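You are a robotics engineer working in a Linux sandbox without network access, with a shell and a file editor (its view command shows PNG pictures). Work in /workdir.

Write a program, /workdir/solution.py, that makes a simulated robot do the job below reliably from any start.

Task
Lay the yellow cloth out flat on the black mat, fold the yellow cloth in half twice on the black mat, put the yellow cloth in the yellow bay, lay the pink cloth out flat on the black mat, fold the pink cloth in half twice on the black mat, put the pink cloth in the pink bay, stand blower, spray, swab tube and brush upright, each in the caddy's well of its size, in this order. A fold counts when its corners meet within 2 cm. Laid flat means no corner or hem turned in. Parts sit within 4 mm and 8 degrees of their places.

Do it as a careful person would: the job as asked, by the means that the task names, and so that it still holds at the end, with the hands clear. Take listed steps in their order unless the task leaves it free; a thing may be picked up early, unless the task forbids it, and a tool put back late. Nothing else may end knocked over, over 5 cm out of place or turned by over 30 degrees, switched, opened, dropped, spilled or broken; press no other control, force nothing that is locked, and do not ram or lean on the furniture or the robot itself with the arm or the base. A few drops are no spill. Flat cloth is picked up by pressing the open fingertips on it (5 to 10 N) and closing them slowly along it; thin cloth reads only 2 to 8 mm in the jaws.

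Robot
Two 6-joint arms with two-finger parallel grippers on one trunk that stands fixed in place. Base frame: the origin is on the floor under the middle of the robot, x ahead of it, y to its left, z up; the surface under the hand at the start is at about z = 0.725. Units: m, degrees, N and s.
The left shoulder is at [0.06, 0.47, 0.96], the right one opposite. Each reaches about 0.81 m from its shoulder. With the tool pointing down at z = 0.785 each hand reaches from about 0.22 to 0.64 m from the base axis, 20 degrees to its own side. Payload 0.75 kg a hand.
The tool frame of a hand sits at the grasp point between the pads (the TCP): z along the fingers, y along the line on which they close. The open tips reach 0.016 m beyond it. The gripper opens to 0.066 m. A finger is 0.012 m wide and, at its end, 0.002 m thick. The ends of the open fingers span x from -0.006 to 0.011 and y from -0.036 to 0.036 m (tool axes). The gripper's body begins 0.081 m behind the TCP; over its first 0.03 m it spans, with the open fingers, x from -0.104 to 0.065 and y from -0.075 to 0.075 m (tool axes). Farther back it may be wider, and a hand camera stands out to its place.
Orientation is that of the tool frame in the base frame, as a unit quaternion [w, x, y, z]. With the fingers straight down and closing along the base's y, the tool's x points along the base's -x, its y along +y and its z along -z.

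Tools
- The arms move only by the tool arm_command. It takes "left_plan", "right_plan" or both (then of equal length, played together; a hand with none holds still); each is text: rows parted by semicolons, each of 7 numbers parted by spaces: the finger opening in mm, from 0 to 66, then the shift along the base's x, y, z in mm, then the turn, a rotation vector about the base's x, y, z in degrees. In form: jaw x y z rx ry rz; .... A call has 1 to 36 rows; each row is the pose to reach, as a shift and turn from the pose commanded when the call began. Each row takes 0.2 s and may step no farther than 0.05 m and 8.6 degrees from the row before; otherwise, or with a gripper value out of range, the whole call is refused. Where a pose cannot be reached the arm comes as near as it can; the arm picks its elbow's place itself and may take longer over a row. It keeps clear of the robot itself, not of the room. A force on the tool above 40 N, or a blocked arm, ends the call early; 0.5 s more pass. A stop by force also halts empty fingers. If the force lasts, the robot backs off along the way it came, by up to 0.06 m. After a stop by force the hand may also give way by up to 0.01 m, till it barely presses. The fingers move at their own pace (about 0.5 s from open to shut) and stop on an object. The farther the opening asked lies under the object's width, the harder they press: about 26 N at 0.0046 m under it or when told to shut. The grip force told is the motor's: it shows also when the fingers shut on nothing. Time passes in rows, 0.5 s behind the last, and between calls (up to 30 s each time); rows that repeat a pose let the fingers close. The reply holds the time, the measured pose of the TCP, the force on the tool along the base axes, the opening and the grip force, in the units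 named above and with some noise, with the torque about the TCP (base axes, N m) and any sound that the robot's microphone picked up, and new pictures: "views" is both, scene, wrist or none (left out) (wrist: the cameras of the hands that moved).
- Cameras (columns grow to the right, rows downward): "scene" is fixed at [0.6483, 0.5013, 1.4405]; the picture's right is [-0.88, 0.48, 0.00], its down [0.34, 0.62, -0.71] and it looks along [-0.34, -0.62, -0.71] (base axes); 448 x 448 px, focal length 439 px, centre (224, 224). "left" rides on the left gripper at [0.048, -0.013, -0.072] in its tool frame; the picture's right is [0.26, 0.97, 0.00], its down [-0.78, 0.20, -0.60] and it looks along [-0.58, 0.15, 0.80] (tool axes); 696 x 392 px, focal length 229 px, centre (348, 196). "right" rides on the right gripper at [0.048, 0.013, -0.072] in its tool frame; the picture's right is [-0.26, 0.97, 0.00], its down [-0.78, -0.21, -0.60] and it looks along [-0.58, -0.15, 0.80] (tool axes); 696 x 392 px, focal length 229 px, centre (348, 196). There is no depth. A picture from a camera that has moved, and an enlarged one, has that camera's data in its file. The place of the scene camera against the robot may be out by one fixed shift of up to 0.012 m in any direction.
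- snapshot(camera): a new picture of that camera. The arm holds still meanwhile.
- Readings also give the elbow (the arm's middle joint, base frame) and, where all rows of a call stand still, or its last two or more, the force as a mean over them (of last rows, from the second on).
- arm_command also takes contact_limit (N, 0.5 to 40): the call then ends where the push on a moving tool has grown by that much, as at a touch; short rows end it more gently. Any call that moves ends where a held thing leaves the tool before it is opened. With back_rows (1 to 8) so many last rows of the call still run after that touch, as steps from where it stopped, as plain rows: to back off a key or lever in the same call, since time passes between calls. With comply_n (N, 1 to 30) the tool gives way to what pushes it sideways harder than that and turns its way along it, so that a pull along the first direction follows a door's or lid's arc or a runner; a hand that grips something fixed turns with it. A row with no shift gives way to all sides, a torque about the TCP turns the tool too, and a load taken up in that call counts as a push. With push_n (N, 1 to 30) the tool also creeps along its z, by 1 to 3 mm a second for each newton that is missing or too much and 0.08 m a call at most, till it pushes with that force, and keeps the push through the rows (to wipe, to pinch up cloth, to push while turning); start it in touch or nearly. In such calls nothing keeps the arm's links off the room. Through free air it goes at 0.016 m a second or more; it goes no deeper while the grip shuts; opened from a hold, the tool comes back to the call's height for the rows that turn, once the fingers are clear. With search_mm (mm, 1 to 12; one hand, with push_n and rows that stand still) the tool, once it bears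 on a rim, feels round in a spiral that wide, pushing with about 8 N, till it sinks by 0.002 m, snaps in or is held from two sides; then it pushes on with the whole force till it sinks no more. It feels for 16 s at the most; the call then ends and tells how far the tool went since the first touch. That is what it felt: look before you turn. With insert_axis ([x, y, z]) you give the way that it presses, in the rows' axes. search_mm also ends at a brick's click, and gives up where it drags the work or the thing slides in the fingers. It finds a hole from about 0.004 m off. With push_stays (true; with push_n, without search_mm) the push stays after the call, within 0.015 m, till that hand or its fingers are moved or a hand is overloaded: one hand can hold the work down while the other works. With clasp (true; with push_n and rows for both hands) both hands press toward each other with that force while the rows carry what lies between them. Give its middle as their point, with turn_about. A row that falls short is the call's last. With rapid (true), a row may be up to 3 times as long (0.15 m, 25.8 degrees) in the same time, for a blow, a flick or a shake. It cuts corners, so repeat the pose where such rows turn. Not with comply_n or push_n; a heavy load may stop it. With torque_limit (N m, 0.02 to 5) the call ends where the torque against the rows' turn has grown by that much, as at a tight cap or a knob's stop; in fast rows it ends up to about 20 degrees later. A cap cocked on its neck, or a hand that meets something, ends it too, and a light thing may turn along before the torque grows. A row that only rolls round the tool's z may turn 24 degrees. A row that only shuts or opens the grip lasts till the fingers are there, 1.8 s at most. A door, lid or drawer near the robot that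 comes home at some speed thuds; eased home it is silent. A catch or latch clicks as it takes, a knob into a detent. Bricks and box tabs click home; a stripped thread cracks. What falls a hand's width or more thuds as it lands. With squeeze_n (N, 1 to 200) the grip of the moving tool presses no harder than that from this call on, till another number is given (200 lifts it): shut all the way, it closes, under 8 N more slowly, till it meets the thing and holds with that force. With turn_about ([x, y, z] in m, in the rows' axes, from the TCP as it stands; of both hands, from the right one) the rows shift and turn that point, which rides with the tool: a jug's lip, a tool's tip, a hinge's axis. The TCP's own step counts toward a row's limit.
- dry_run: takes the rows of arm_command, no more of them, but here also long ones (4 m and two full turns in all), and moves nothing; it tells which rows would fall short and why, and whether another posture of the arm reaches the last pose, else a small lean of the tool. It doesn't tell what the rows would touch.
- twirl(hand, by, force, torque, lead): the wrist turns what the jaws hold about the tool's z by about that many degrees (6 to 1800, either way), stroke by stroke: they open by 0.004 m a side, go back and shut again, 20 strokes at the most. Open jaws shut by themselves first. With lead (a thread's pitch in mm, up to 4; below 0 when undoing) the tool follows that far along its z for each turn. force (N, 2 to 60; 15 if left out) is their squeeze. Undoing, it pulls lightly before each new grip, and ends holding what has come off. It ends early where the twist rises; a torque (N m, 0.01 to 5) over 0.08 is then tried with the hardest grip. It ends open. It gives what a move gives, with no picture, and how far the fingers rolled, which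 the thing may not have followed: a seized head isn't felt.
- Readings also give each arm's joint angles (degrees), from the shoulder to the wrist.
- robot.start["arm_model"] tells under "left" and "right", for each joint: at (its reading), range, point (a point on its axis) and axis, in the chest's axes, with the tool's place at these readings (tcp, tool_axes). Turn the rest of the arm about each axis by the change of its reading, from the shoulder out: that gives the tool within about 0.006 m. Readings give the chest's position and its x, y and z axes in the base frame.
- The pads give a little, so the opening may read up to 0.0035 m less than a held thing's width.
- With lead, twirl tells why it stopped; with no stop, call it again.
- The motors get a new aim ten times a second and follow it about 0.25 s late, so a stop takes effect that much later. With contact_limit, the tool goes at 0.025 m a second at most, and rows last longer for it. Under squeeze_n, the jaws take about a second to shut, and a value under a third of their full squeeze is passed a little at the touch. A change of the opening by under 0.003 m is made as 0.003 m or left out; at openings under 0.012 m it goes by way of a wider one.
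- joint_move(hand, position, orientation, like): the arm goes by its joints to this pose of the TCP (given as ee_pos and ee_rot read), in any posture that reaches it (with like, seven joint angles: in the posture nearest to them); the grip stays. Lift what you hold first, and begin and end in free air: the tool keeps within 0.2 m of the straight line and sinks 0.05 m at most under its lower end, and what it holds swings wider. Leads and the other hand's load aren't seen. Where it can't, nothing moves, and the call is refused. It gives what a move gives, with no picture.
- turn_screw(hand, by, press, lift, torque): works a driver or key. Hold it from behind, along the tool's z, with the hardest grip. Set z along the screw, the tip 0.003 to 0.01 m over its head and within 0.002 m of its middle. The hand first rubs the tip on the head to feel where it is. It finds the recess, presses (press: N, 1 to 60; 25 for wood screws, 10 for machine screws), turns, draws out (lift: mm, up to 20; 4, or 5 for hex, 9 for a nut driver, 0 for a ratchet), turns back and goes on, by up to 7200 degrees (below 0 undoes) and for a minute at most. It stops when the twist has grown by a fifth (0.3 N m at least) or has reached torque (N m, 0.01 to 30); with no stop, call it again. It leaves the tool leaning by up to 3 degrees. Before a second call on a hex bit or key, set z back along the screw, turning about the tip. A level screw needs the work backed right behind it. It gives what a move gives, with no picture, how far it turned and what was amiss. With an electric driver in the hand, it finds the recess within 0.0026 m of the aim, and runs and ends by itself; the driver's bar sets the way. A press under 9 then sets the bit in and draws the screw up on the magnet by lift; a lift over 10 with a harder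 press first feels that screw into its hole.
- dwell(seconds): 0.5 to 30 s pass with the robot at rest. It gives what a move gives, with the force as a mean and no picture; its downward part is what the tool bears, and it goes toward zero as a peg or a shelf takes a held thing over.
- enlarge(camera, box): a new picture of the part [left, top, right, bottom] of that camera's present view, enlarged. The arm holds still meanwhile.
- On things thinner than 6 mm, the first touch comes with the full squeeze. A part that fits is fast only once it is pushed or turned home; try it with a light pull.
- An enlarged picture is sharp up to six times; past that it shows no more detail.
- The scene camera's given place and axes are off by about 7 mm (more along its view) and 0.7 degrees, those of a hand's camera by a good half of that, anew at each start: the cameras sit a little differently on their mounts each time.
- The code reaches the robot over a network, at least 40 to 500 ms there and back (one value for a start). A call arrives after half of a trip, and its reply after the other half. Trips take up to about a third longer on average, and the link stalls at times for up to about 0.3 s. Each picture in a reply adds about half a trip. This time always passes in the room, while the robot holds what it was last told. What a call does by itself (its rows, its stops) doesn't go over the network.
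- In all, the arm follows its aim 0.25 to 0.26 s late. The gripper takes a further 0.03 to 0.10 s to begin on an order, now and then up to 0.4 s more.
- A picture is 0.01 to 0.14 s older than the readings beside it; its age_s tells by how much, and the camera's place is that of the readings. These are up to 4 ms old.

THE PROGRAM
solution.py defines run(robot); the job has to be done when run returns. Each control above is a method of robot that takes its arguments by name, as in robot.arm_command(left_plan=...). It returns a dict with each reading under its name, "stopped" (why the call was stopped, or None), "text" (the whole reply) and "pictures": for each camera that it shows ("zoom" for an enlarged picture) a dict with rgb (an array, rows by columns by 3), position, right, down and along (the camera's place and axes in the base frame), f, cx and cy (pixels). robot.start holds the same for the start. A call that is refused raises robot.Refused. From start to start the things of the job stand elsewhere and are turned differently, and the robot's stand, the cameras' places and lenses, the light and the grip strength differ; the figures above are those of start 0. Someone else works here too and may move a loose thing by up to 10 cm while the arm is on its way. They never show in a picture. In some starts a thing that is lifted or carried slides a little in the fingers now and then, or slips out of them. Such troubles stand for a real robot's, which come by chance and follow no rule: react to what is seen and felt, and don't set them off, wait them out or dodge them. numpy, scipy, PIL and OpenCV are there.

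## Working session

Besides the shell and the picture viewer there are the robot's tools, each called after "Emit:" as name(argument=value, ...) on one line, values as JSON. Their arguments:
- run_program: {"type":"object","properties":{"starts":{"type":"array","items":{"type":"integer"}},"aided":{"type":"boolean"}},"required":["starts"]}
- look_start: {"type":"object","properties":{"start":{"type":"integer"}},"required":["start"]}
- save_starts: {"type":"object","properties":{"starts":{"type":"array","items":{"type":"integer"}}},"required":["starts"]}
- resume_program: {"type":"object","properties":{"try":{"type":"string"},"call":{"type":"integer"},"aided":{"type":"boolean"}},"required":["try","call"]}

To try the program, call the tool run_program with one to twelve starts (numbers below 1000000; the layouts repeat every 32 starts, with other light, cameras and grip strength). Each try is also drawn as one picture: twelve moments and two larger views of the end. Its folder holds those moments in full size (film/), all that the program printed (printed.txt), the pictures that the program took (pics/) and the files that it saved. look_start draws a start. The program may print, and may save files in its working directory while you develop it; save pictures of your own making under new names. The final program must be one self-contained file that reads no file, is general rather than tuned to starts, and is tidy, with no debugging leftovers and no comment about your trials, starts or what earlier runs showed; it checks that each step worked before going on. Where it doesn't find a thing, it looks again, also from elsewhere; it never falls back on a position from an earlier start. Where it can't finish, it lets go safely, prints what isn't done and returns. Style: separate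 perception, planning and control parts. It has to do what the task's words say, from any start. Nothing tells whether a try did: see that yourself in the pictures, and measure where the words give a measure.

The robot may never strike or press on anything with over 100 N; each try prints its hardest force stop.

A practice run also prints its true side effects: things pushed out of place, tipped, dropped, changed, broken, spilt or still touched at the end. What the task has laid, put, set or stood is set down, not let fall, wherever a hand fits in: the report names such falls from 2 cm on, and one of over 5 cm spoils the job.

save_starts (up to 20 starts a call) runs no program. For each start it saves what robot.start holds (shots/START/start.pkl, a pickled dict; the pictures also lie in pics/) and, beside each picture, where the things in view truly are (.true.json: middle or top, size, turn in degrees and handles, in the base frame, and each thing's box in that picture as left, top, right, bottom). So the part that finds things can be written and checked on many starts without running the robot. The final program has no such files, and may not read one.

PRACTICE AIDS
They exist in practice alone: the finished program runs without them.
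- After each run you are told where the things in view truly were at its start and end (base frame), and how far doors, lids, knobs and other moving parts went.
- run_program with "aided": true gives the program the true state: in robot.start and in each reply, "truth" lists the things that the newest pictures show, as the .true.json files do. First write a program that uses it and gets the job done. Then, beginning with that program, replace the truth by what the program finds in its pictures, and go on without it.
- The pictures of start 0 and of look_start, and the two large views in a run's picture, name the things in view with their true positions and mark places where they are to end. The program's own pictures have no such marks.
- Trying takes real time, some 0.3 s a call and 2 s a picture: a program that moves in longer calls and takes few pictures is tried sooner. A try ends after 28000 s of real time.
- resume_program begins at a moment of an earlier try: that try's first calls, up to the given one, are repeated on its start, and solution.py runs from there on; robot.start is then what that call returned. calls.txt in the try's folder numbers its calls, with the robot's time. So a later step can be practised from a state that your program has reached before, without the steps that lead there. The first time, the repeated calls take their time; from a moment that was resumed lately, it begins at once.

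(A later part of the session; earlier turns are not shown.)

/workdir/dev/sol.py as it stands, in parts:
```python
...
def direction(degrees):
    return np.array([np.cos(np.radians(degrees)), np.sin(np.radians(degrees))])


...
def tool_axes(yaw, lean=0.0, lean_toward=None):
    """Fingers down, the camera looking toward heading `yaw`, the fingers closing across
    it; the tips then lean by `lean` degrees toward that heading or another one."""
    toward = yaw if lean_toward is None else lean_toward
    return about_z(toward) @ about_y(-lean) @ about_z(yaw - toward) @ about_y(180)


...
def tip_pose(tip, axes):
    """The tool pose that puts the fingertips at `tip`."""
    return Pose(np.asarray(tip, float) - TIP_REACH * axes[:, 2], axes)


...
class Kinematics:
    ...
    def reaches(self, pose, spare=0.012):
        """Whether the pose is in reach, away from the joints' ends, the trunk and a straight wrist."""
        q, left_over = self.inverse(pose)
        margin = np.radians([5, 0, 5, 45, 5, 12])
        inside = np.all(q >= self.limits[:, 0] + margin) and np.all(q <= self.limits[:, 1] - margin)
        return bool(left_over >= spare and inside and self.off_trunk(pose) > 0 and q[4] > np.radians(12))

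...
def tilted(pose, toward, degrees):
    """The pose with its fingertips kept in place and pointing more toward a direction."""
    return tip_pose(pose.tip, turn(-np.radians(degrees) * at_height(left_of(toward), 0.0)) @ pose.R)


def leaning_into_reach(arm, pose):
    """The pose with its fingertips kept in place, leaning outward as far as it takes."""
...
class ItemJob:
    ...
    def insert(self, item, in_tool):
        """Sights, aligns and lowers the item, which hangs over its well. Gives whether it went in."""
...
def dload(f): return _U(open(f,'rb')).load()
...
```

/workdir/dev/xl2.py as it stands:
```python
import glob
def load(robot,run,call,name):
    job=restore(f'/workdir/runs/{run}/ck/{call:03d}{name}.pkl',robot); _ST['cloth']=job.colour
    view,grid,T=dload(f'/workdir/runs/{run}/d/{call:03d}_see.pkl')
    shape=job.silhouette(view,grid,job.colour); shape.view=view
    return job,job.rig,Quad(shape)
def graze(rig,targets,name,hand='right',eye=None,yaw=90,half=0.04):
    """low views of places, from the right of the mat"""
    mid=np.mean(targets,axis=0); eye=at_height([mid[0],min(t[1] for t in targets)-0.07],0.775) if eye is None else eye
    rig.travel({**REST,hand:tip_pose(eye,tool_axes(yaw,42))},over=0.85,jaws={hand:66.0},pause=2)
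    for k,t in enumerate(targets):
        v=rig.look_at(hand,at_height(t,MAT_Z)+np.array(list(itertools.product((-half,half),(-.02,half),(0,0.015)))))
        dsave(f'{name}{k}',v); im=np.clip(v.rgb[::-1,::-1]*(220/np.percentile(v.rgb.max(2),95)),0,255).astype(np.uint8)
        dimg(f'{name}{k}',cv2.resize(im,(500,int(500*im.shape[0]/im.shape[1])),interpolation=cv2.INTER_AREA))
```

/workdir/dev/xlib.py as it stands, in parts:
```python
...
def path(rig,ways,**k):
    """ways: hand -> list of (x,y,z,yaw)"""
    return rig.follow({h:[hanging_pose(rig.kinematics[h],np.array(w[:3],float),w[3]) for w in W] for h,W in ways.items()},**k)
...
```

```bash
cd /workdir && cat > dev/t52.py <<'E'
import sys,glob; sys.path.insert(0,'/workdir/dev')
from sol import *
job,n,T=dload(sorted(glob.glob('/workdir/runs/087_start1204/ck/*see.pkl'))[2])
A=job.table.arms
print(np.degrees(A['left'].limits).round(), A['left'].shoulder, A['right'].shoulder, A['left'].upper,A['left'].fore,A['left'].hand)
for hand,ys in (('left',(0.11,0.035,-0.015)),('right',(-0.11,-0.195,-0.245))):
  for y in ys:
    for x in (0.18,0.195,0.21,0.225,0.24):
      out=[]
      for z in (1.0,0.9):
        for yaw in (90,-90) :
          ok=[t for t in range(-40,11,5) if A[hand].reaches(leaning_into_reach(A[hand],tilted(tip_pose(np.array([x,y,z]),tool_axes(yaw)),direction(0),t)),0.008)]
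          out.append('z%.1f yaw%d:%s'%(z,yaw,(ok[0],ok[-1]) if ok else None))
      print(hand,y,x,*out)
E
python3 dev/t52.py; grep -h "spread {" runs/087*/dbg.txt | head -0; grep -h -A1 "hem_spread" runs/087*/dbg.txt | grep "spread {" | cut -d']' -f2 | sed 's/lean [0-9]*//g' | shuf -n 25; sed -n '/^def tool_axes/,/^$/p' src/a_geometry.py
```

```text
[[-175.  175.]
 [-104.   70.]
 [   2.  178.]
 [-175.  175.]
 [-105.  126.]
 [-175.  175.]] [0.0601 0.4701 0.9599] [ 0.0601 -0.4699  0.9599] 0.30587471291363716 0.299979882658821 0.1997673396729305
left 0.11 0.18 z1.0 yaw90:(-40, -10) z1.0 yaw-90:(-40, -10) z0.9 yaw90:(-40, -10) z0.9 yaw-90:(-40, -10)
left 0.11 0.195 z1.0 yaw90:(-40, -5) z1.0 yaw-90:(-40, -5) z0.9 yaw90:(-40, -5) z0.9 yaw-90:(-40, -5)
left 0.11 0.21 z1.0 yaw90:(-40, 0) z1.0 yaw-90:(-40, 0) z0.9 yaw90:(-40, 0) z0.9 yaw-90:(-40, 0)
left 0.11 0.225 z1.0 yaw90:(-40, 0) z1.0 yaw-90:(-40, 0) z0.9 yaw90:(-40, 0) z0.9 yaw-90:(-40, 0)
left 0.11 0.24 z1.0 yaw90:(-40, 5) z1.0 yaw-90:(-40, 5) z0.9 yaw90:(-40, 5) z0.9 yaw-90:(-40, 5)
left 0.035 0.18 z1.0 yaw90:(-40, -15) z1.0 yaw-90:(-40, -15) z0.9 yaw90:(-40, -15) z0.9 yaw-90:(-40, -15)
left 0.035 0.195 z1.0 yaw90:(-40, -10) z1.0 yaw-90:(-40, -10) z0.9 yaw90:(-40, -10) z0.9 yaw-90:(-40, -10)
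left 0.035 0.21 z1.0 yaw90:(-40, -10) z1.0 yaw-90:(-40, -10) z0.9 yaw90:(-40, -10) z0.9 yaw-90:(-40, -10)
left 0.035 0.225 z1.0 yaw90:(-40, -5) z1.0 yaw-90:(-40, -5) z0.9 yaw90:(-40, -5) z0.9 yaw-90:(-40, -5)
left 0.035 0.24 z1.0 yaw90:(-40, 0) z1.0 yaw-90:(-40, 0) z0.9 yaw90:(-40, 0) z0.9 yaw-90:(-40, 0)
left -0.015 0.18 z1.0 yaw90:(-40, -20) z1.0 yaw-90:(-40, -20) z0.9 yaw90:(-40, -20) z0.9 yaw-90:(-40, -20)
left -0.015 0.195 z1.0 yaw90:(-40, -15) z1.0 yaw-90:(-40, -15) z0.9 yaw90:(-40, -15) z0.9 yaw-90:(-40, -15)
left -0.015 0.21 z1.0 yaw90:(-40, -10) z1.0 yaw-90:(-40, -10) z0.9 yaw90:(-40, -10) z0.9 yaw-90:(-40, -10)
left -0.015 0.225 z1.0 yaw90:(-40, -5) z1.0 yaw-90:(-40, -5) z0.9 yaw90:(-40, -5) z0.9 yaw-90:(-40, -5)
left -0.015 0.24 z1.0 yaw90:(-40, 0) z1.0 yaw-90:(-40, 0) z0.9 yaw90:(-40, 0) z0.9 yaw-90:(-40, 0)
right -0.11 0.18 z1.0 yaw90:(-40, -10) z1.0 yaw-90:(-40, -10) z0.9 yaw90:(-40, -10) z0.9 yaw-90:(-40, -10)
right -0.11 0.195 z1.0 yaw90:(-40, -5) z1.0 yaw-90:(-40, -5) z0.9 yaw90:(-40, -5) z0.9 yaw-90:(-40, -5)
right -0.11 0.21 z1.0 yaw90:(-40, 0) z1.0 yaw-90:(-40, 0) z0.9 yaw90:(-40, 0) z0.9 yaw-90:(-40, 0)
right -0.11 0.225 z1.0 yaw90:(-40, 0) z1.0 yaw-90:(-40, 0) z0.9 yaw90:(-40, 0) z0.9 yaw-90:(-40, 0)
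right -0.11 0.24 z1.0 yaw90:(-40, 5) z1.0 yaw-90:(-40, 5) z0.9 yaw90:(-40, 5) z0.9 yaw-90:(-40, 5)
right -0.195 0.18 z1.0 yaw90:(-40, 10) z1.0 yaw-90:(-40, 5) z0.9 yaw90:(-40, 10) z0.9 yaw-90:(-40, 5)
right -0.195 0.195 z1.0 yaw90:(-40, 10) z1.0 yaw-90:(-40, 10) z0.9 yaw90:(-40, 10) z0.9 yaw-90:(-40, 5)
right -0.195 0.21 z1.0 yaw90:(-40, 10) z1.0 yaw-90:(-40, 10) z0.9 yaw90:(-40, 10) z0.9 yaw-90:(-40, 5)
right -0.195 0.225 z1.0 yaw90:(-40, 10) z1.0 yaw-90:(-40, 10) z0.9 yaw90:(-40, 10) z0.9 yaw-90:(-40, 10)
right -0.195 0.24 z1.0 yaw90:(-40, 10) z1.0 yaw-90:(-40, 10) z0.9 yaw90:(-40, 10) z0.9 yaw-90:(-40, 10)
right -0.245 0.18 z1.0 yaw90:(-40, 10) z1.0 yaw-90:(-40, 10) z0.9 yaw90:(-40, 10) z0.9 yaw-90:(-40, 5)
right -0.245 0.195 z1.0 yaw90:(-40, 10) z1.0 yaw-90:(-40, 10) z0.9 yaw90:(-40, 10) z0.9 yaw-90:(-40, 10)
right -0.245 0.21 z1.0 yaw90:(-40, 10) z1.0 yaw-90:(-40, 10) z0.9 yaw90:(-40, 10) z0.9 yaw-90:(-40, 10)
right -0.245 0.225 z1.0 yaw90:(-40, 10) z1.0 yaw-90:(-40, 10) z0.9 yaw90:(-40, 10) z0.9 yaw-90:(-40, 10)
right -0.245 0.24 z1.0 yaw90:(-40, 10) z1.0 yaw-90:(-40, 10) z0.9 yaw90:(-40, 10) z0.9 yaw-90:(-40, 10)
 spread {'left': 'yaw -87 ', 'right': 'yaw 91 '}
 spread {'left': 'yaw -68 ', 'right': 'yaw 90 '}
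 spread {'left': 'yaw -78 ', 'right': 'yaw 86 '}
 spread {'left': 'yaw -78 ', 'right': 'yaw 102 '}
 spread {'left': 'yaw -101 ', 'right': 'yaw 88 '}
 spread {'left': 'yaw -87 ', 'right': 'yaw 100 '}
 spread {'left': 'yaw -90 ', 'right': 'yaw 55 '}
 spread {'left': 'yaw -93 ', 'right': 'yaw 90 '}
 spread {'left': 'yaw -103 ', 'right': 'yaw 77 '}
 spread {'left': 'yaw -63 ', 'right': 'yaw -58 '}
 spread {'left': 'yaw -62 ', 'right': 'yaw 101 '}
 spread {'left': 'yaw -83 ', 'right': 'yaw 97 '}
 spread {'left': 'yaw -66 ', 'right': 'yaw 93 '}
 spread {'left': 'yaw -95 ', 'right': 'yaw 84 '}
 spread {'left': 'yaw -97 ', 'right': 'yaw 88 '}
 spread {'left': 'yaw -92 ', 'right': 'yaw 91 '}
 spread {'left': 'yaw -115 ', 'right': 'yaw 80 '}
 spread {'left': 'yaw -91 ', 'right': 'yaw 97 '}
 spread {'left': 'yaw -72 ', 'right': 'yaw 108 '}
 spread {'left': 'yaw -88 ', 'right': 'yaw 95 '}
 spread {'left': 'yaw -111 ', 'right': 'yaw 71 '}
 spread {'left': 'yaw -101 ', 'right': 'yaw 93 '}
 spread {'left': 'yaw -102 ', 'right': 'yaw 78 '}
 spread {'left': 'yaw -105 ', 'right': 'yaw 80 '}
 spread {'left': 'yaw -90 ', 'right': 'yaw 109 '}
def tool_axes(yaw, lean=0.0, lean_toward=None):
    """Fingers down, the camera looking toward heading `yaw`, the fingers closing across
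    it; the tips then lean by `lean` degrees toward that heading or another one."""
    toward = yaw if lean_toward is None else lean_toward
    return about_z(toward) @ about_y(-lean) @ about_z(yaw - toward) @ about_y(180)
```

```bash
cd /workdir && HALF=0.15 python3 dev/crop.py 0.8 4 087_start1209/d/159_see 087_start1209/d/190_see 087_start1209/d/562_see 087_start1209/d/590_see 087_start1211/d/142_see 087_start1211/d/174_see 087_start1215/d/410_see 087_start1215/d/439_see 087_start1210/d/253_see 087_start1210/d/281_see 087_start1207/d/216_see 087_start1207/d/247_see; cat dev/x27.py
```

```text
exec(open('/workdir/dev/xl2.py').read())
def trial(job,strip,opening,tilt,force,outside,drift):
    rig=job.rig; hand='right'; arm=rig.kinematics[hand]; inward=strip.inward(0)
    first,_=strip.shape.section(strip.middle_of(0)+0.02*inward,inward,0.04)
    edge=at_height(strip.middle_of(0)+(0.02+first)*inward,MAT_Z)
    middle = edge + at_height((opening / 2000 - outside) * inward, opening / 2000 * np.sin(np.radians(tilt)))
    grasp=grasps_at(arm, middle, inward, opening, tilt, at_height(drift * inward, edge[2] - middle[2]), force)[0]; G={hand:grasp}
    dbg('TRIAL',opening,tilt,force,outside,drift); c0=true_corners(rig)
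    rig.take(G); peek(rig,'shut')
    here=rig.aim[hand]
    rig.follow({hand:[here.shifted(np.array([0,0.005,0.015])),here.shifted(np.array([0,0.03,0.04]))]},speed=0.08,pause=1); peek(rig,'up')
    c=true_corners(rig); dbg('MOVED',[mm(a-b) for a,b in zip(c,c0) if b[1]<strip.centre[1]])
    back=rig.pose(hand).tip[:2]
    rig.follow({hand:[here.shifted(np.array([0,0.0,0.02])),here.shifted(np.array([0,-0.012,0.016]))]},speed=0.08,pause=1)
    rig.grip({hand:18.0})
    rig.follow({hand:[here.shifted(np.array([0,-0.047,0.018])),here.shifted(np.array([0,-0.05,0.07]))]},speed=0.08)
    strip=Quad(job.find(0.14)); offsets(job,strip); show(strip.shape,'back',{})
    return strip
def run(robot):
    job,rig,strip=load(robot,'050_start25',132,'strip')
    P=[(52,12,6,0.005,0.01),(44,18,6,0.005,0.01),(36,8,6,0.006,0.01),(60,16,6,0.005,0.01)]
    for p in P: strip=trial(job,strip,*p)
```

View /workdir/view/a.png

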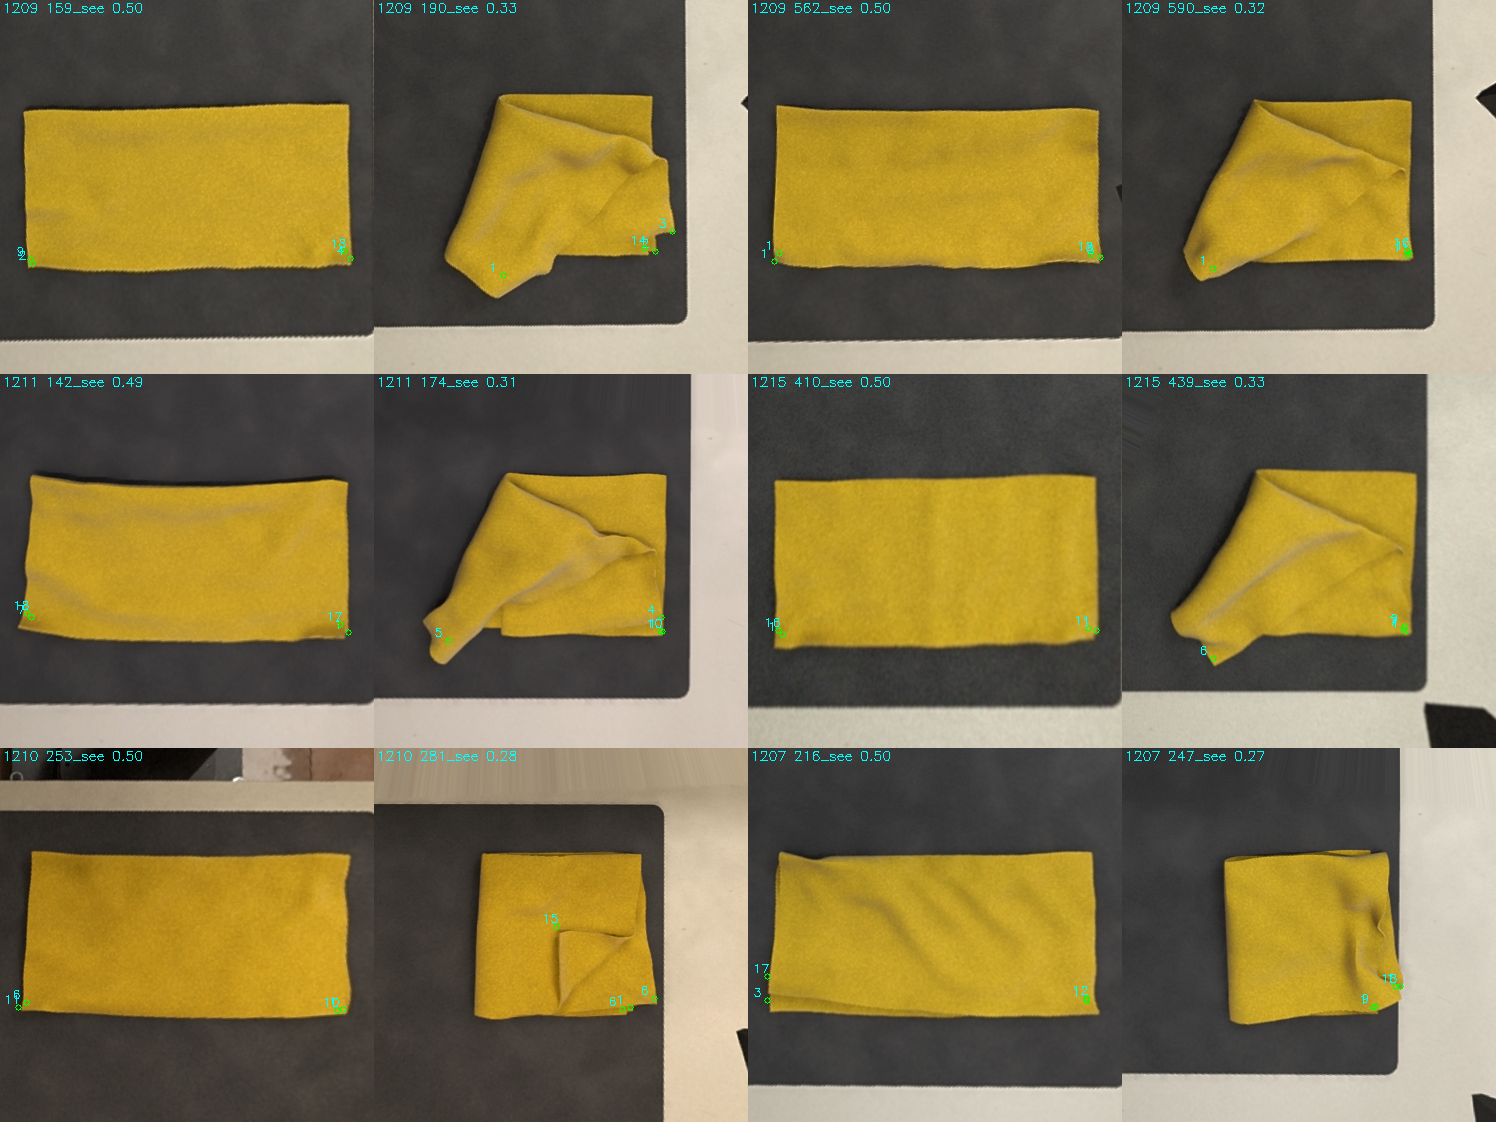

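```bash
cd /workdir; wc -l src/*.py; cat src/c_planning2.py
```

```text
   188 src/a_geometry.py
   284 src/b_perception.py
   299 src/b_perception2.py
   221 src/b_perception3.py
    91 src/c_planning.py
   527 src/c_planning2.py
   103 src/c_planning3.py
   299 src/d_control.py
    56 src/e_job.py
   348 src/e_job2.py
   221 src/e_job3.py
    24 src/f_run.py
  2661 total


# --------------------------------------------------------------------------------------
# Planning: taking hold of cloth
# --------------------------------------------------------------------------------------
SIDES = {"left": 1, "right": -1}


def tilted(pose, toward, degrees):
    """The pose with its fingertips kept in place and pointing more toward a direction."""
    return tip_pose(pose.tip, turn(-np.radians(degrees) * at_height(left_of(toward), 0.0)) @ pose.R)


def leaning_into_reach(arm, pose):
    """The pose with its fingertips kept in place, leaning outward as far as it takes."""
    for lean in range(0, 70, 2):
        leaning = tilted(pose, direction(radial(arm, pose.tip)), lean)
        if arm.inverse(leaning)[1] > 0.016:
            break
    return leaning


def rolled(arm, pose, toward, degrees):
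    """The pose tilted by up to so many degrees, as far as the wrist stays well bent and off the trunk."""
    for tilt in np.linspace(0, degrees, 9)[1:] if degrees else ():
        if arm.inverse(tilted(pose, toward, tilt))[0][4] < np.radians(15) or arm.off_trunk(tilted(pose, toward, tilt)) < 0.001:
            return tilted(pose, toward, tilt - degrees / 8)
    return tilted(pose, toward, degrees)


def can_follow(arm, poses):
    """Whether the arm reaches all the poses, one after the other without unwinding a joint."""
    angles = np.array([arm.inverse(pose)[0] for pose in poses])
    return all(arm.reaches(pose, 0.008) for pose in poses) and np.abs(np.diff(angles, axis=0)).max() < np.radians(100)


def between(start, end, count):
    """So many even steps from one list of numbers to another, without the start."""
    return list(np.linspace(np.asarray(start, float), np.asarray(end, float), count + 1)[1:])


@dataclass
class Grasp:
    """The open fingertips press on at `pose`; the tool goes by `drift` while they shut."""

    pose: Pose
    yaw: float
    opening: float
    drift: np.ndarray
    force: float
    cost: float

    @property
    def shut(self):
        return self.pose.shifted(self.drift)

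    @property
    def fingertips(self):
        return self.pose.tip[:2] + np.outer([-1, 1], self.pose.R[:2, 1]) * self.opening / 2000


def grasps_at(arm, tip, closing, opening, tilt, drift, force, cost=0.0):
    """The ways to set both fingertips down round `tip`, closing along a direction."""
    found = []
    for yaw in heading(closing) + np.array([90, -90]):
        twist = abs(wrap(yaw - radial(arm, tip)))
        poses = ((lean, tilted(tip_pose(tip, tool_axes(yaw, lean if twist < 100 else -0.7 * lean)), closing, tilt))
                 for lean in range(0, 41, 4))
        poses = ((lean, pose) for lean, pose in poses if arm.reaches(pose) and arm.reaches(pose.shifted(drift + 0.04 * UP)))
        found += [Grasp(pose, yaw, opening, drift, force, cost + (lean / 40) ** 2 + (twist / 150) ** 2)
                  for lean, pose in itertools.islice(poses, 0, 7, 3)]
    return sorted(found, key=lambda grasp: grasp.cost)


def scoops(arm, edge, inward, opening=42.0, tilt=5.5, cost=0.0, beside=0.005, drift=0.011, force=8.5):
    """Grasps of all the layers at an edge: the outer fingertip comes down beside it and
    pushes it up against the inner one."""
    middle = edge + at_height((opening / 2000 - beside) * inward, opening / 2000 * np.sin(np.radians(tilt)))
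    return grasps_at(arm, middle, inward, opening, tilt, at_height(drift * inward, edge[2] - middle[2]), force, cost)


def steep_scoops(arm, edge, inward, beside):
    """Scoops in which the inner fingertip keeps clear of the cloth till they shut."""
    return scoops(arm, edge, inward, 42.0, 12.0, beside=beside, drift=0.003, force=6.0)


def ironing_strokes(arm, middle, outward, cost=0.0):
    """Strokes that turn out an edge: one fingertip pins the cloth while the other, opening,
    runs under what is turned in and over the crease."""
    return grasps_at(arm, at_height(middle, MAT_Z), outward, 8.0, 3.5, at_height(0.032 * outward, 0.002), 7.0, cost)


def nudges(arm, middle, shift):
    """Strokes in which both fingertips, side by side, push the top layer along."""
    return grasps_at(arm, middle, left_of(unit(shift)), 30.0, 0.0, at_height(shift, 0.0), 7.0)


def pinches(arm, middle, closing, opening=40.0, cost=0.0):
    """Grasps of the top layer alone: both fingertips press on it and raise a ridge."""
    return grasps_at(arm, middle, closing, opening, 0.0, np.zeros(3), 8.0, cost)


@dataclass
class Span:
    """Two hands that hold the ends of a line. A state of it is: x, y and z of its middle,
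    its heading from right to left, its length, and the fingers' roll toward its right."""

    arms: dict
    twists: dict

    def poses(self, state):
        x, y, z, bearing, length, roll = state
        along = direction(bearing)
        for pitch in range(0, 41, 6):
            poses = {}
            for hand, side in SIDES.items():
                axes = tool_axes(bearing + self.twists[hand], pitch, heading(-side * along))
                pose = tip_pose(np.array([x, y, z]) + at_height(side * length / 2 * along, 0.0), axes)
                poses[hand] = leaning_into_reach(self.arms[hand], rolled(self.arms[hand], pose, -left_of(along), roll))
            if hands_gap(*poses.values()) > 0.015:
                break
        return poses

    def paths(self, states):
        poses = [self.poses(state) for state in states]
        return {hand: [pair[hand] for pair in poses] for hand in HANDS}

    def can_follow(self, grasps, states):
        paths = self.paths(states)
        return (all(can_follow(self.arms[hand], [grasps[hand].shut] + paths[hand]) for hand in HANDS)
                and all(hands_gap(*pair) > 0.005 for pair in zip(*paths.values())))


def span_state(poses):
    """The state of the line between the fingertips at these poses."""
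    across = (poses["left"].tip - poses["right"].tip)[:2]
    return np.array([*(poses["left"].tip + poses["right"].tip) / 2, 90 + wrap(heading(across) - 90), norm(across), 0.0])


def grasp_pairs(options):
    """Pairs of grasps that keep the hands clear of each other, the handiest first."""
    for pair in sorted(itertools.product(options["left"], options["right"]), key=lambda pair: pair[0].cost + pair[1].cost):
        if all(hands_gap(*(grasp.pose.toward(grasp.shut, share) for grasp in pair)) > 0.01 for share in (0, 1)):
            yield dict(zip(HANDS, pair))


# --------------------------------------------------------------------------------------
# Planning: opening a crumpled cloth
# --------------------------------------------------------------------------------------
@dataclass
class Table:
    """What the cloth's plans need to know of the place of work."""

    arms: dict
    mat: Pose
    caddy: Pose
    other_cloth: np.ndarray

    def off_mat(self, place):
        """How far a place lies outside the mat; below zero, inside it."""
        return float((np.abs(self.mat.inverse().apply(at_height(place, 0.0))[:2]) - MAT_SIZE / 2).max())

    def surface(self, place):
        return at_height(place, MAT_Z if self.off_mat(place) < 0 else TABLE_Z)

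    def is_clear(self, grasp):
        """Whether the fingertips keep on the table and off the caddy and the other cloth, and
        do not run into the mat's edge as they shut."""
        end = self.off_mat(grasp.shut.tip)
        return not any(tip[0] < self.on_mat(-0.17, 0.0)[0] or over_caddy(self.caddy, tip, 0.015)
                       or (np.linalg.norm(self.other_cloth - tip, axis=1) < 0.018).any()
                       or end < 0.004 and self.off_mat(tip) > max(-0.003, end + 0.004) for tip in grasp.fingertips)

    def on_mat(self, x, y):
        """A place given from the mat's middle along its sides."""
        return self.mat.apply([x, y, 0.0])[:2]

    @property
    def is_crowded(self):
        """Whether the other cloth has come too near to the mat."""
        return bool((self.other_cloth[:, 1] < self.mat.p[1] + 0.21).any())

    @property
    def lane(self):
        """The y of the free lane, between both arms, in which a cloth is opened."""
        ahead = self.other_cloth[self.other_cloth[:, 1] > self.mat.p[1], 1]
        return float(np.clip(ahead.min(initial=1.0) - 0.17, self.mat.p[1] + 0.04, 0.0))


@dataclass
class Handle:
    """A place on a cloth's rim by which it may be taken."""

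    point: np.ndarray
    inward: np.ndarray
    merit: float
    corner: Corner = None

    @property
    def is_square(self):
        return self.corner is not None and abs(self.corner.angle - 90) < 22 and self.corner.crookedness < 0.002


@dataclass
class History:
    """What the last moves tell of a cloth: which way it trailed, where likely corners were let
    go, whether it may lie double, where a grasp came up empty, and whether the last move was in vain."""

    trail: np.ndarray = None
    released: list = field(default_factory=list)
    doubled: bool = False
    missed: list = field(default_factory=list)
    in_vain: bool = False


def find_handles(shape, history):
    """The corners of the silhouette, by how likely each is a corner of the cloth, and plain
    places on its outer rim between them. What hung lowest, and so trailed, is a corner."""
    handles = []
    for corner in shape.corners:
        merit = 0.7 * np.exp(-((corner.angle - 90) / 25) ** 2 - (corner.crookedness / 0.003) ** 2) + 0.1
        if history.trail is not None:
            merit += 0.8 * np.exp((corner.point @ history.trail - shape.extent(history.trail)[1]) / 0.05)
        merit += (-0.4 if history.in_vain else 0.5) * any(norm(corner.point - place) < 0.055 for place in history.released)
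        square = corner.crookedness < 0.003
        handles.append(Handle(corner.point, corner.inward if square else shape.inward(corner.index), merit, corner))
    hull = cv2.convexHull((1000 * shape.rim).astype(np.float32))
    for index in range(0, len(shape.rim), 25):
        point = shape.rim[index]
        if cv2.pointPolygonTest(hull, tuple(1000 * point), True) < 5 and all(norm(point - h.point) > 0.02 for h in handles):
            handles.append(Handle(point, shape.inward(index), 0.0))
    for handle in handles:
        handle.merit -= 0.3 * sum(norm(handle.point - place) < 0.03 for place in history.missed)
    return handles


def handle_grasps(table, hand, shape, handle, history, toward=None):
    """Grasps by a handle, best on its side toward a place. They keep away from the very tip
    of a corner, which would stay curled from the crease."""
    arm, found = table.arms[hand], []
    if history.doubled != (sum(norm(handle.point - place) < 0.03 for place in history.missed) % 3 == 2):
        for swing, cost in ((-45, 0.0), (45, 0.0), (0, 1.0), (-75, 1.0), (75, 1.0)):
            target, closing = handle.point + 0.045 * handle.inward, direction(heading(handle.inward) + swing)
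            first, last = shape.section(target, closing, 0.07)
            if first < -0.023 and last > 0.023:
                found += pinches(arm, table.surface(target), closing, 42.0, cost)
        return [grasp for grasp in found if table.is_clear(grasp)]
    index = int(np.linalg.norm(shape.rim - handle.point, axis=1).argmin())
    pointed = handle.corner is not None and handle.corner.angle < 135
    for run, swing in itertools.product((-38, 38) if pointed else (-30, 0, 30), (0, -30, 30)):
        site = (index + run) % len(shape.rim)
        aside = 0.0 if toward is None or not pointed else 1 - unit(shape.rim[site] - handle.point) @ unit(toward - handle.point)
        closing = direction(heading(shape.inward(site, 12)) + swing)
        found += scoops(arm, table.surface(shape.rim[site]), closing, cost=(swing / 60) ** 2 + 0.3 * aside)
    return [grasp for grasp in found if table.is_clear(grasp)]


def hem_direction(handle, other):
    """The direction of the straight hem that leads from a square corner toward another, or None."""
    if not handle.is_square:
        return None
    hem = max((handle.corner.ahead, handle.corner.behind), key=lambda way: way @ (other.point - handle.point))
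    return hem if hem @ unit(other.point - handle.point) > 0.85 else None


@dataclass
class Spread:
    """A plan to take a cloth by two places, draw them apart and lay it out. Only for a hem is
    the `lay` known beforehand: it is drawn to just under its length, since a hard pull would
    crease it from end to end."""

    handles: dict
    grasps: dict
    span: Span
    lay: list = None


def rise(table, poses, lay=None):
    """The states from where the hands took hold up to where the cloth hangs free."""
    now = span_state(poses)
    return between(now, [*(lay[0][:4] if lay else (0.36, table.lane, MAT_Z + 0.3, 90.0)), now[4], 0.0], 4)


def outward_lay(table, length):
    """Trails the cloth out away from the robot, which leaves its lowest corners handy."""
    start = np.array([max(table.on_mat(-0.165, 0)[0], 0.27), table.lane, MAT_Z + 0.28, 90.0, length, 0.0])
    return [start] + between(start, [start[0] + 0.335, table.lane, MAT_Z + 0.022, 90.0, length, 0.0], 6)


def mat_lay(table, length):
    """Trails a cloth that hangs from one hem out over the mat, square with it. Its lower hem
    touches down while the hands already move, so that it stays behind."""
    bearing, hanging = heading(table.mat.R[:, 1]), CLOTH_SIDE - 0.026
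    near = max(-0.02, 0.41 - table.mat.p[0]) - CLOTH_SIDE / 2
    states = [[*table.on_mat(max(near + x, 0.25 - table.mat.p[0]), 0.02), MAT_Z + z, bearing, length, 0.0]
              for x, z in ((-0.05, hanging + 0.07), (-0.038, hanging + 0.034), (0.012, hanging + 0.008), (hanging, 0.016))]
    return [np.array(state) for state in states[:-1]] + between(*states[-2:], 6)


def hem_grasps(table, hand, shape, handle, hem, history):
    """Scoops across a hem, as near to its end as it lies straight; after a miss, steep ones."""
    inward = left_of(hem) * np.sign(left_of(hem) @ handle.inward)
    steep = sum(norm(handle.point - place) < 0.03 for place in history.missed) % 2
    for run, beside in itertools.product((0.021, 0.028, 0.035), (0.005, -0.004)):
        inside = handle.point + run * hem + 0.02 * inward
        first, _ = shape.section(inside, inward, 0.04)
        arm, edge = table.arms[hand], table.surface(inside + first * inward)
        found = steep_scoops(arm, edge, inward, beside) if steep else scoops(arm, edge, inward, 36.0, 4.0, beside=beside)
        if first < -0.014 and any(map(table.is_clear, found)):
            return list(filter(table.is_clear, found))
    return []


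def hem_spread(table, shape, handles, history):
    """A spread by the two ends of one hem, which is to end on the mat, or None."""
    hems = {hand: hem_direction(handles[hand], handles[other]) for hand, other in zip(HANDS, HANDS[::-1])}
    if history.doubled or any(hem is None for hem in hems.values()):
        return None
    options = {hand: hem_grasps(table, hand, shape, handles[hand], hem, history) for hand, hem in hems.items()}
    for grasps in itertools.islice(grasp_pairs(options), 4):
        span = Span(table.arms, {hand: grasps[hand].yaw - heading(-side * hems[hand]) for hand, side in SIDES.items()})
        shut = {hand: grasp.shut for hand, grasp in grasps.items()}
        slack = CLOTH_SIDE - norm(handles["left"].point - handles["right"].point)
        lay = mat_lay(table, span_state(shut)[4] + slack - 0.007)
        if span.can_follow(grasps, rise(table, shut, lay) + lay):
            return Spread(handles, grasps, span, lay)
    return None


def rough_spread(table, shape, handles, history):
    options = {hand: handle_grasps(table, hand, shape, handles[hand], history, handles[other].point)
               for hand, other in zip(HANDS, HANDS[::-1])}
    for grasps in itertools.islice(grasp_pairs(options), 4):
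        shut = {hand: grasp.shut for hand, grasp in grasps.items()}
        _, _, _, bearing, length, _ = span_state(shut)
        span = Span(table.arms, {hand: grasp.yaw - bearing for hand, grasp in grasps.items()})
        if span.can_follow(grasps, rise(table, shut) + outward_lay(table, length)):
            return Spread(handles, grasps, span)
    return None


def pair_merit(shape, one, other):
    """Best are two likely corners a side's length apart, with all the cloth on one side of them."""
    length = norm(one.point - other.point)
    offsets = (shape.rim - one.point) @ left_of(unit(other.point - one.point))
    beyond = min(offsets.max(), -offsets.min())
    return one.merit + other.merit - 8 * max(0.0, 0.23 - length) - 20 * max(0.0, length - 0.275) - 12 * beyond


def near_hem(shape):
    """The ends of the side toward the robot, if the cloth lies nearly open and that side is whole."""
    quad = Quad(shape)
    if shape.area < 0.7 * CLOTH_SIDE ** 2 or abs(quad.lengths[3] - CLOTH_SIDE) > 0.02:
        return []
    corners = [Corner(quad.corners[k], unit(quad.sides[k]), -unit(quad.sides[k - 1]), 0.0, 0) for k in (3, 0)]
    return [{hand: Handle(corner.point, corner.inward, 1.0, corner) for hand, corner in zip(HANDS, corners)}]


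def handle_pairs(shape, history):
    """Places for both hands, the most promising first."""
    pairs = [(pair_merit(shape, *pair), sorted(pair, key=lambda handle: -handle.point[1]))
             for pair in itertools.combinations(find_handles(shape, history), 2) if norm(pair[0].point - pair[1].point) > 0.15]
    return [dict(zip(HANDS, order)) for merit, pair in sorted(pairs, key=lambda entry: -entry[0])[:12] if merit > 0.6
            for order in [pair, pair[::-1]][:1 + (abs(unit(pair[0].point - pair[1].point)[1]) < 0.5)]]


def plan_spread(table, shape, history):
    """The most promising spread that the arms can do, by a hem if they can, or None."""
    pairs = handle_pairs(shape, history)
    for planner, handles in [*itertools.product([hem_spread], pairs[:6] + near_hem(shape)), *itertools.product([rough_spread], pairs)]:
        plan = planner(table, shape, handles, history)
        if plan:
            dbg("spread merit", [round(float(h.merit), 2) for h in handles.values()], planner.__name__)  #dbg
            return plan
    return None


@dataclass
class Drag:
    """A plan to hang a cloth from one hand and trail it out."""

    hand: str
    handle: Handle
    grasp: Grasp
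    rise: list
    lay: list


def drag_ends(table, hand, aside):
    """Where the hand begins and ends its trail: across the lane or, `aside`, far to the left of it."""
    if aside:
        start, end = table.on_mat(-0.1, 0.37), table.on_mat(0.16, 0.37)
    else:
        start = np.array([max(table.on_mat(-0.11, 0)[0], 0.32), table.lane - SIDES[hand] * 0.21])
        end = start + [0.12, SIDES[hand] * 0.39]
    return at_height(start, MAT_Z + 0.35), at_height(end, MAT_Z + 0.022)


def drag_by(table, hand, handle, grasp, aside):
    arm, (start, end) = table.arms[hand], drag_ends(table, hand, aside)
    first = radial(arm, grasp.shut.tip) + wrap(grasp.yaw - radial(arm, grasp.shut.tip))
    outward = radial(arm, (start + end) / 2)
    untwisted = wrap(first + heading(start - end) - heading(handle.inward) - outward)
    top = at_height(0.6 * grasp.shut.tip + 0.4 * start, start[2])
    for limit in (120, 80, 40):
        yaw = outward + np.clip(untwisted, -limit, limit)
        halfway = [*top, (first + yaw) / 2]
        rise, lay = ([leaning_into_reach(arm, tip_pose(way[:3], tool_axes(way[3]))) for way in ways] for ways in (
            between([*grasp.shut.tip, first], halfway, 3) + between(halfway, [*start, yaw], 3),
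            between([*start, yaw], [*end, yaw], 6)))
        if can_follow(arm, [grasp.shut] + rise + lay):
            return Drag(hand, handle, grasp, rise, lay)
    return None


def plan_drag(table, shape, history, aside=False):
    """A drag by the likeliest corner that a hand can get, or None."""
    handles = sorted(find_handles(shape, history), key=lambda handle: -handle.merit - 3 * norm(handle.point - shape.centre))
    for handle in handles:
        options = [(hand, grasp) for hand in HANDS for grasp in handle_grasps(table, hand, shape, handle, history)]
        for hand, grasp in sorted(options, key=lambda option: option[1].cost)[:5]:
            plan = drag_by(table, hand, handle, grasp, aside)
            if plan:
                return plan
    return None


# --------------------------------------------------------------------------------------
# Planning: folding and stowing
# --------------------------------------------------------------------------------------
def plan_ironing(lacks, tried):
    """The places to iron next: the worst of the surest kind that is left, well apart. A place
    is tried again only if it has got better."""
    left = [lack for lack in lacks if lack.depth > 0.009 and not any(
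        norm(lack.point - old.point) < 0.04 and lack.outward @ old.outward > 0.6 and lack.depth > old.depth - 0.004 for old in tried)]
    surest, chosen = max(1, min((lack.rank for lack in left), default=0)), []
    for lack in sorted(left, key=lambda lack: (-lack.depth - 0.3 * norm(lack.point - np.mean([each.point for each in lacks], axis=0)))):
        if lack.rank <= surest and all(norm(lack.point - other.point) > 0.07 for other in chosen):
            chosen.append(lack)
    return chosen[:5]


def ironing_stroke(table, lack):
    """A hand and its stroke that turns out an edge, or None if neither hand can."""
    options = []
    for swing in (0, -20, 20, -35, 35):
        outward = direction(heading(lack.outward) + swing)
        middle = lack.point - np.clip(lack.depth + 0.02, 0.035, 0.052) * outward
        if not over_caddy(table.caddy, middle + 0.067 * outward, 0.012):
            options += [(hand, stroke) for hand in HANDS for stroke in ironing_strokes(table.arms[hand], middle, outward, (swing / 30) ** 2)]
    return min(options, key=lambda option: option[1].cost, default=None)


def unrolling_strokes(arms, held, ways):
    """The strokes that turn out, each its way, what hands at these poses let go."""
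    options = {hand: [stroke for stroke in ironing_strokes(arms[hand], held[hand].tip[:2] - 0.033 * way, way)
                      if stroke.pose.R[:, 0] @ held[hand].R[:, 0] > 0] for hand, way in ways.items()}
    if len(options) == 2:
        return next(grasp_pairs(options), {})
    return {hand: found[0] for hand, found in options.items() if found}


def first_fold_states(now, end):
    """From the pinch up, out, and in again to `end`, the fold's place and heading. The hems
    first brush along the mat, which combs them back."""
    def state(run, z, slack, roll):
        return np.array([*(end[:2] - run * left_of(direction(end[2]))), MAT_Z + z, end[2], now[4] + slack, roll])

    up, start, combed = now + [0, 0, 0.145, 0, 0.008, 0], state(0.17, 0.135, 0.008, 0.0), state(0.1, 0.094, 0.006, 5.0)
    return between(now, up, 3) + between(up, start, 3), [state(0.155, 0.113, 0.008, 0.0), combed] + between(combed, state(0.0, 0.014, 0.0, 25.0), 5)


def plan_first_fold(table, sheet, bay):
    """Pinches at the middles of the side hems, and a place for the fold in line with the bay."""
    nearer = -0.0025 * sheet.inward(3)
    options = {hand: pinches(table.arms[hand], at_height(sheet.middle_of(side) + 0.021 * sheet.inward(side) + nearer, MAT_Z),
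                             unit(sheet.sides[side])) for hand, side in (("left", 2), ("right", 0))}
    in_line = table.mat.inverse().apply(at_height(bay, 0.0))[0] - 0.055
    for grasps in itertools.islice(grasp_pairs(options), 4):
        now = span_state({hand: grasp.shut for hand, grasp in grasps.items()})
        span = Span(table.arms, {hand: grasp.yaw - now[3] for hand, grasp in grasps.items()})
        for x in np.arange(np.clip(in_line, -0.11, -0.02), -0.12, -0.01):
            end = np.array([*table.on_mat(x, 0.013), heading(table.mat.R[:, 1])])
            if span.can_follow(grasps, sum(first_fold_states(now, end), [])):
                return grasps, span, end
    return None


def held_pose(arm, place, z, yaw, toward, tilt):
    return leaning_into_reach(arm, rolled(arm, tip_pose(at_height(place, z), tool_axes(yaw)), toward, tilt))


def second_fold_path(arm, grasp, end):
    """The arc that turns the held edge over."""
    start = grasp.shut.tip[:2]
    return [held_pose(arm, start + share * (end - start), MAT_Z + z, grasp.yaw, unit(end - start), tilt) for share, z, tilt in (
        (0.08, 0.03, 5), (0.25, 0.07, 4), (0.5, 0.1, 0), (0.75, 0.08, 0), (0.95, 0.045, 0), (1.0, 0.018, 0))]


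def stowing_paths(arm, grasp, start, bay, caddy):
    """The way of the held fold: over to the bay's line, over the wall and down at the bay's far
    side, the hand turning with the way; and the sweep that lays the fold down."""
    back = caddy.R[:2, 1]
    wall, end = bay + 0.09 * back, bay - 0.047 * back
    run, aside = (start - wall) @ back, (start - wall) - (start - wall) @ back * back
    shares = np.linspace(1, 0, 7)[1:]
    places = [wall + share * run * back + aside * np.sin(share * np.pi / 2) ** 3 for share in shares] + [bay + 0.03 * back, end + 0.008 * back, end]
    heights = [*np.interp(shares, (0, 0.3, 1), (0.052, 0.045, 0.012)), 0.05, 0.044, 0.022]
    trailing = [unit(before - place) for before, place in zip([start] + places, places)]
    twist = wrap(grasp.yaw - heading(grasp.drift))
    way = [held_pose(arm, place, MAT_Z + z, heading(unit(trail + back)) + twist, back, 12) for place, z, trail in zip(places, heights, trailing)]
    return way, [held_pose(arm, end - run * back, MAT_Z + z, heading(back) + twist, back, tilt)
                 for run, z, tilt in ((0.015, 0.026, 8), (0.03, 0.038, 4), (0.03, 0.09, 0))]


def evening_nudges(arm, lengths, bay, caddy):
    """Strokes that bring the top layer in a bay, whose sides have these lengths, out to its full width."""
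    shortfall = CLOTH_SIDE / 2 - min(lengths[1], (lengths[1] + lengths[3]) / 2)
    if not 0.006 < shortfall < 0.026:
        return []
    return nudges(arm, at_height(bay + caddy.R[:2, :2] @ [0.02, 0.012], BAY_Z + 0.005), min(shortfall, 0.018) * caddy.R[:2, 1])


def plan_fetch(table, heap):
    """A drag that lifts a cloth out of its bay by a place on top, or None."""
    grasps = pinches(table.arms["right"], at_height(heap, BAY_Z + 0.004), direction(0))
    return next(filter(None, (drag_by(table, "right", Handle(heap, direction(-90), 0.0), grasp, False) for grasp in grasps)), None)
```

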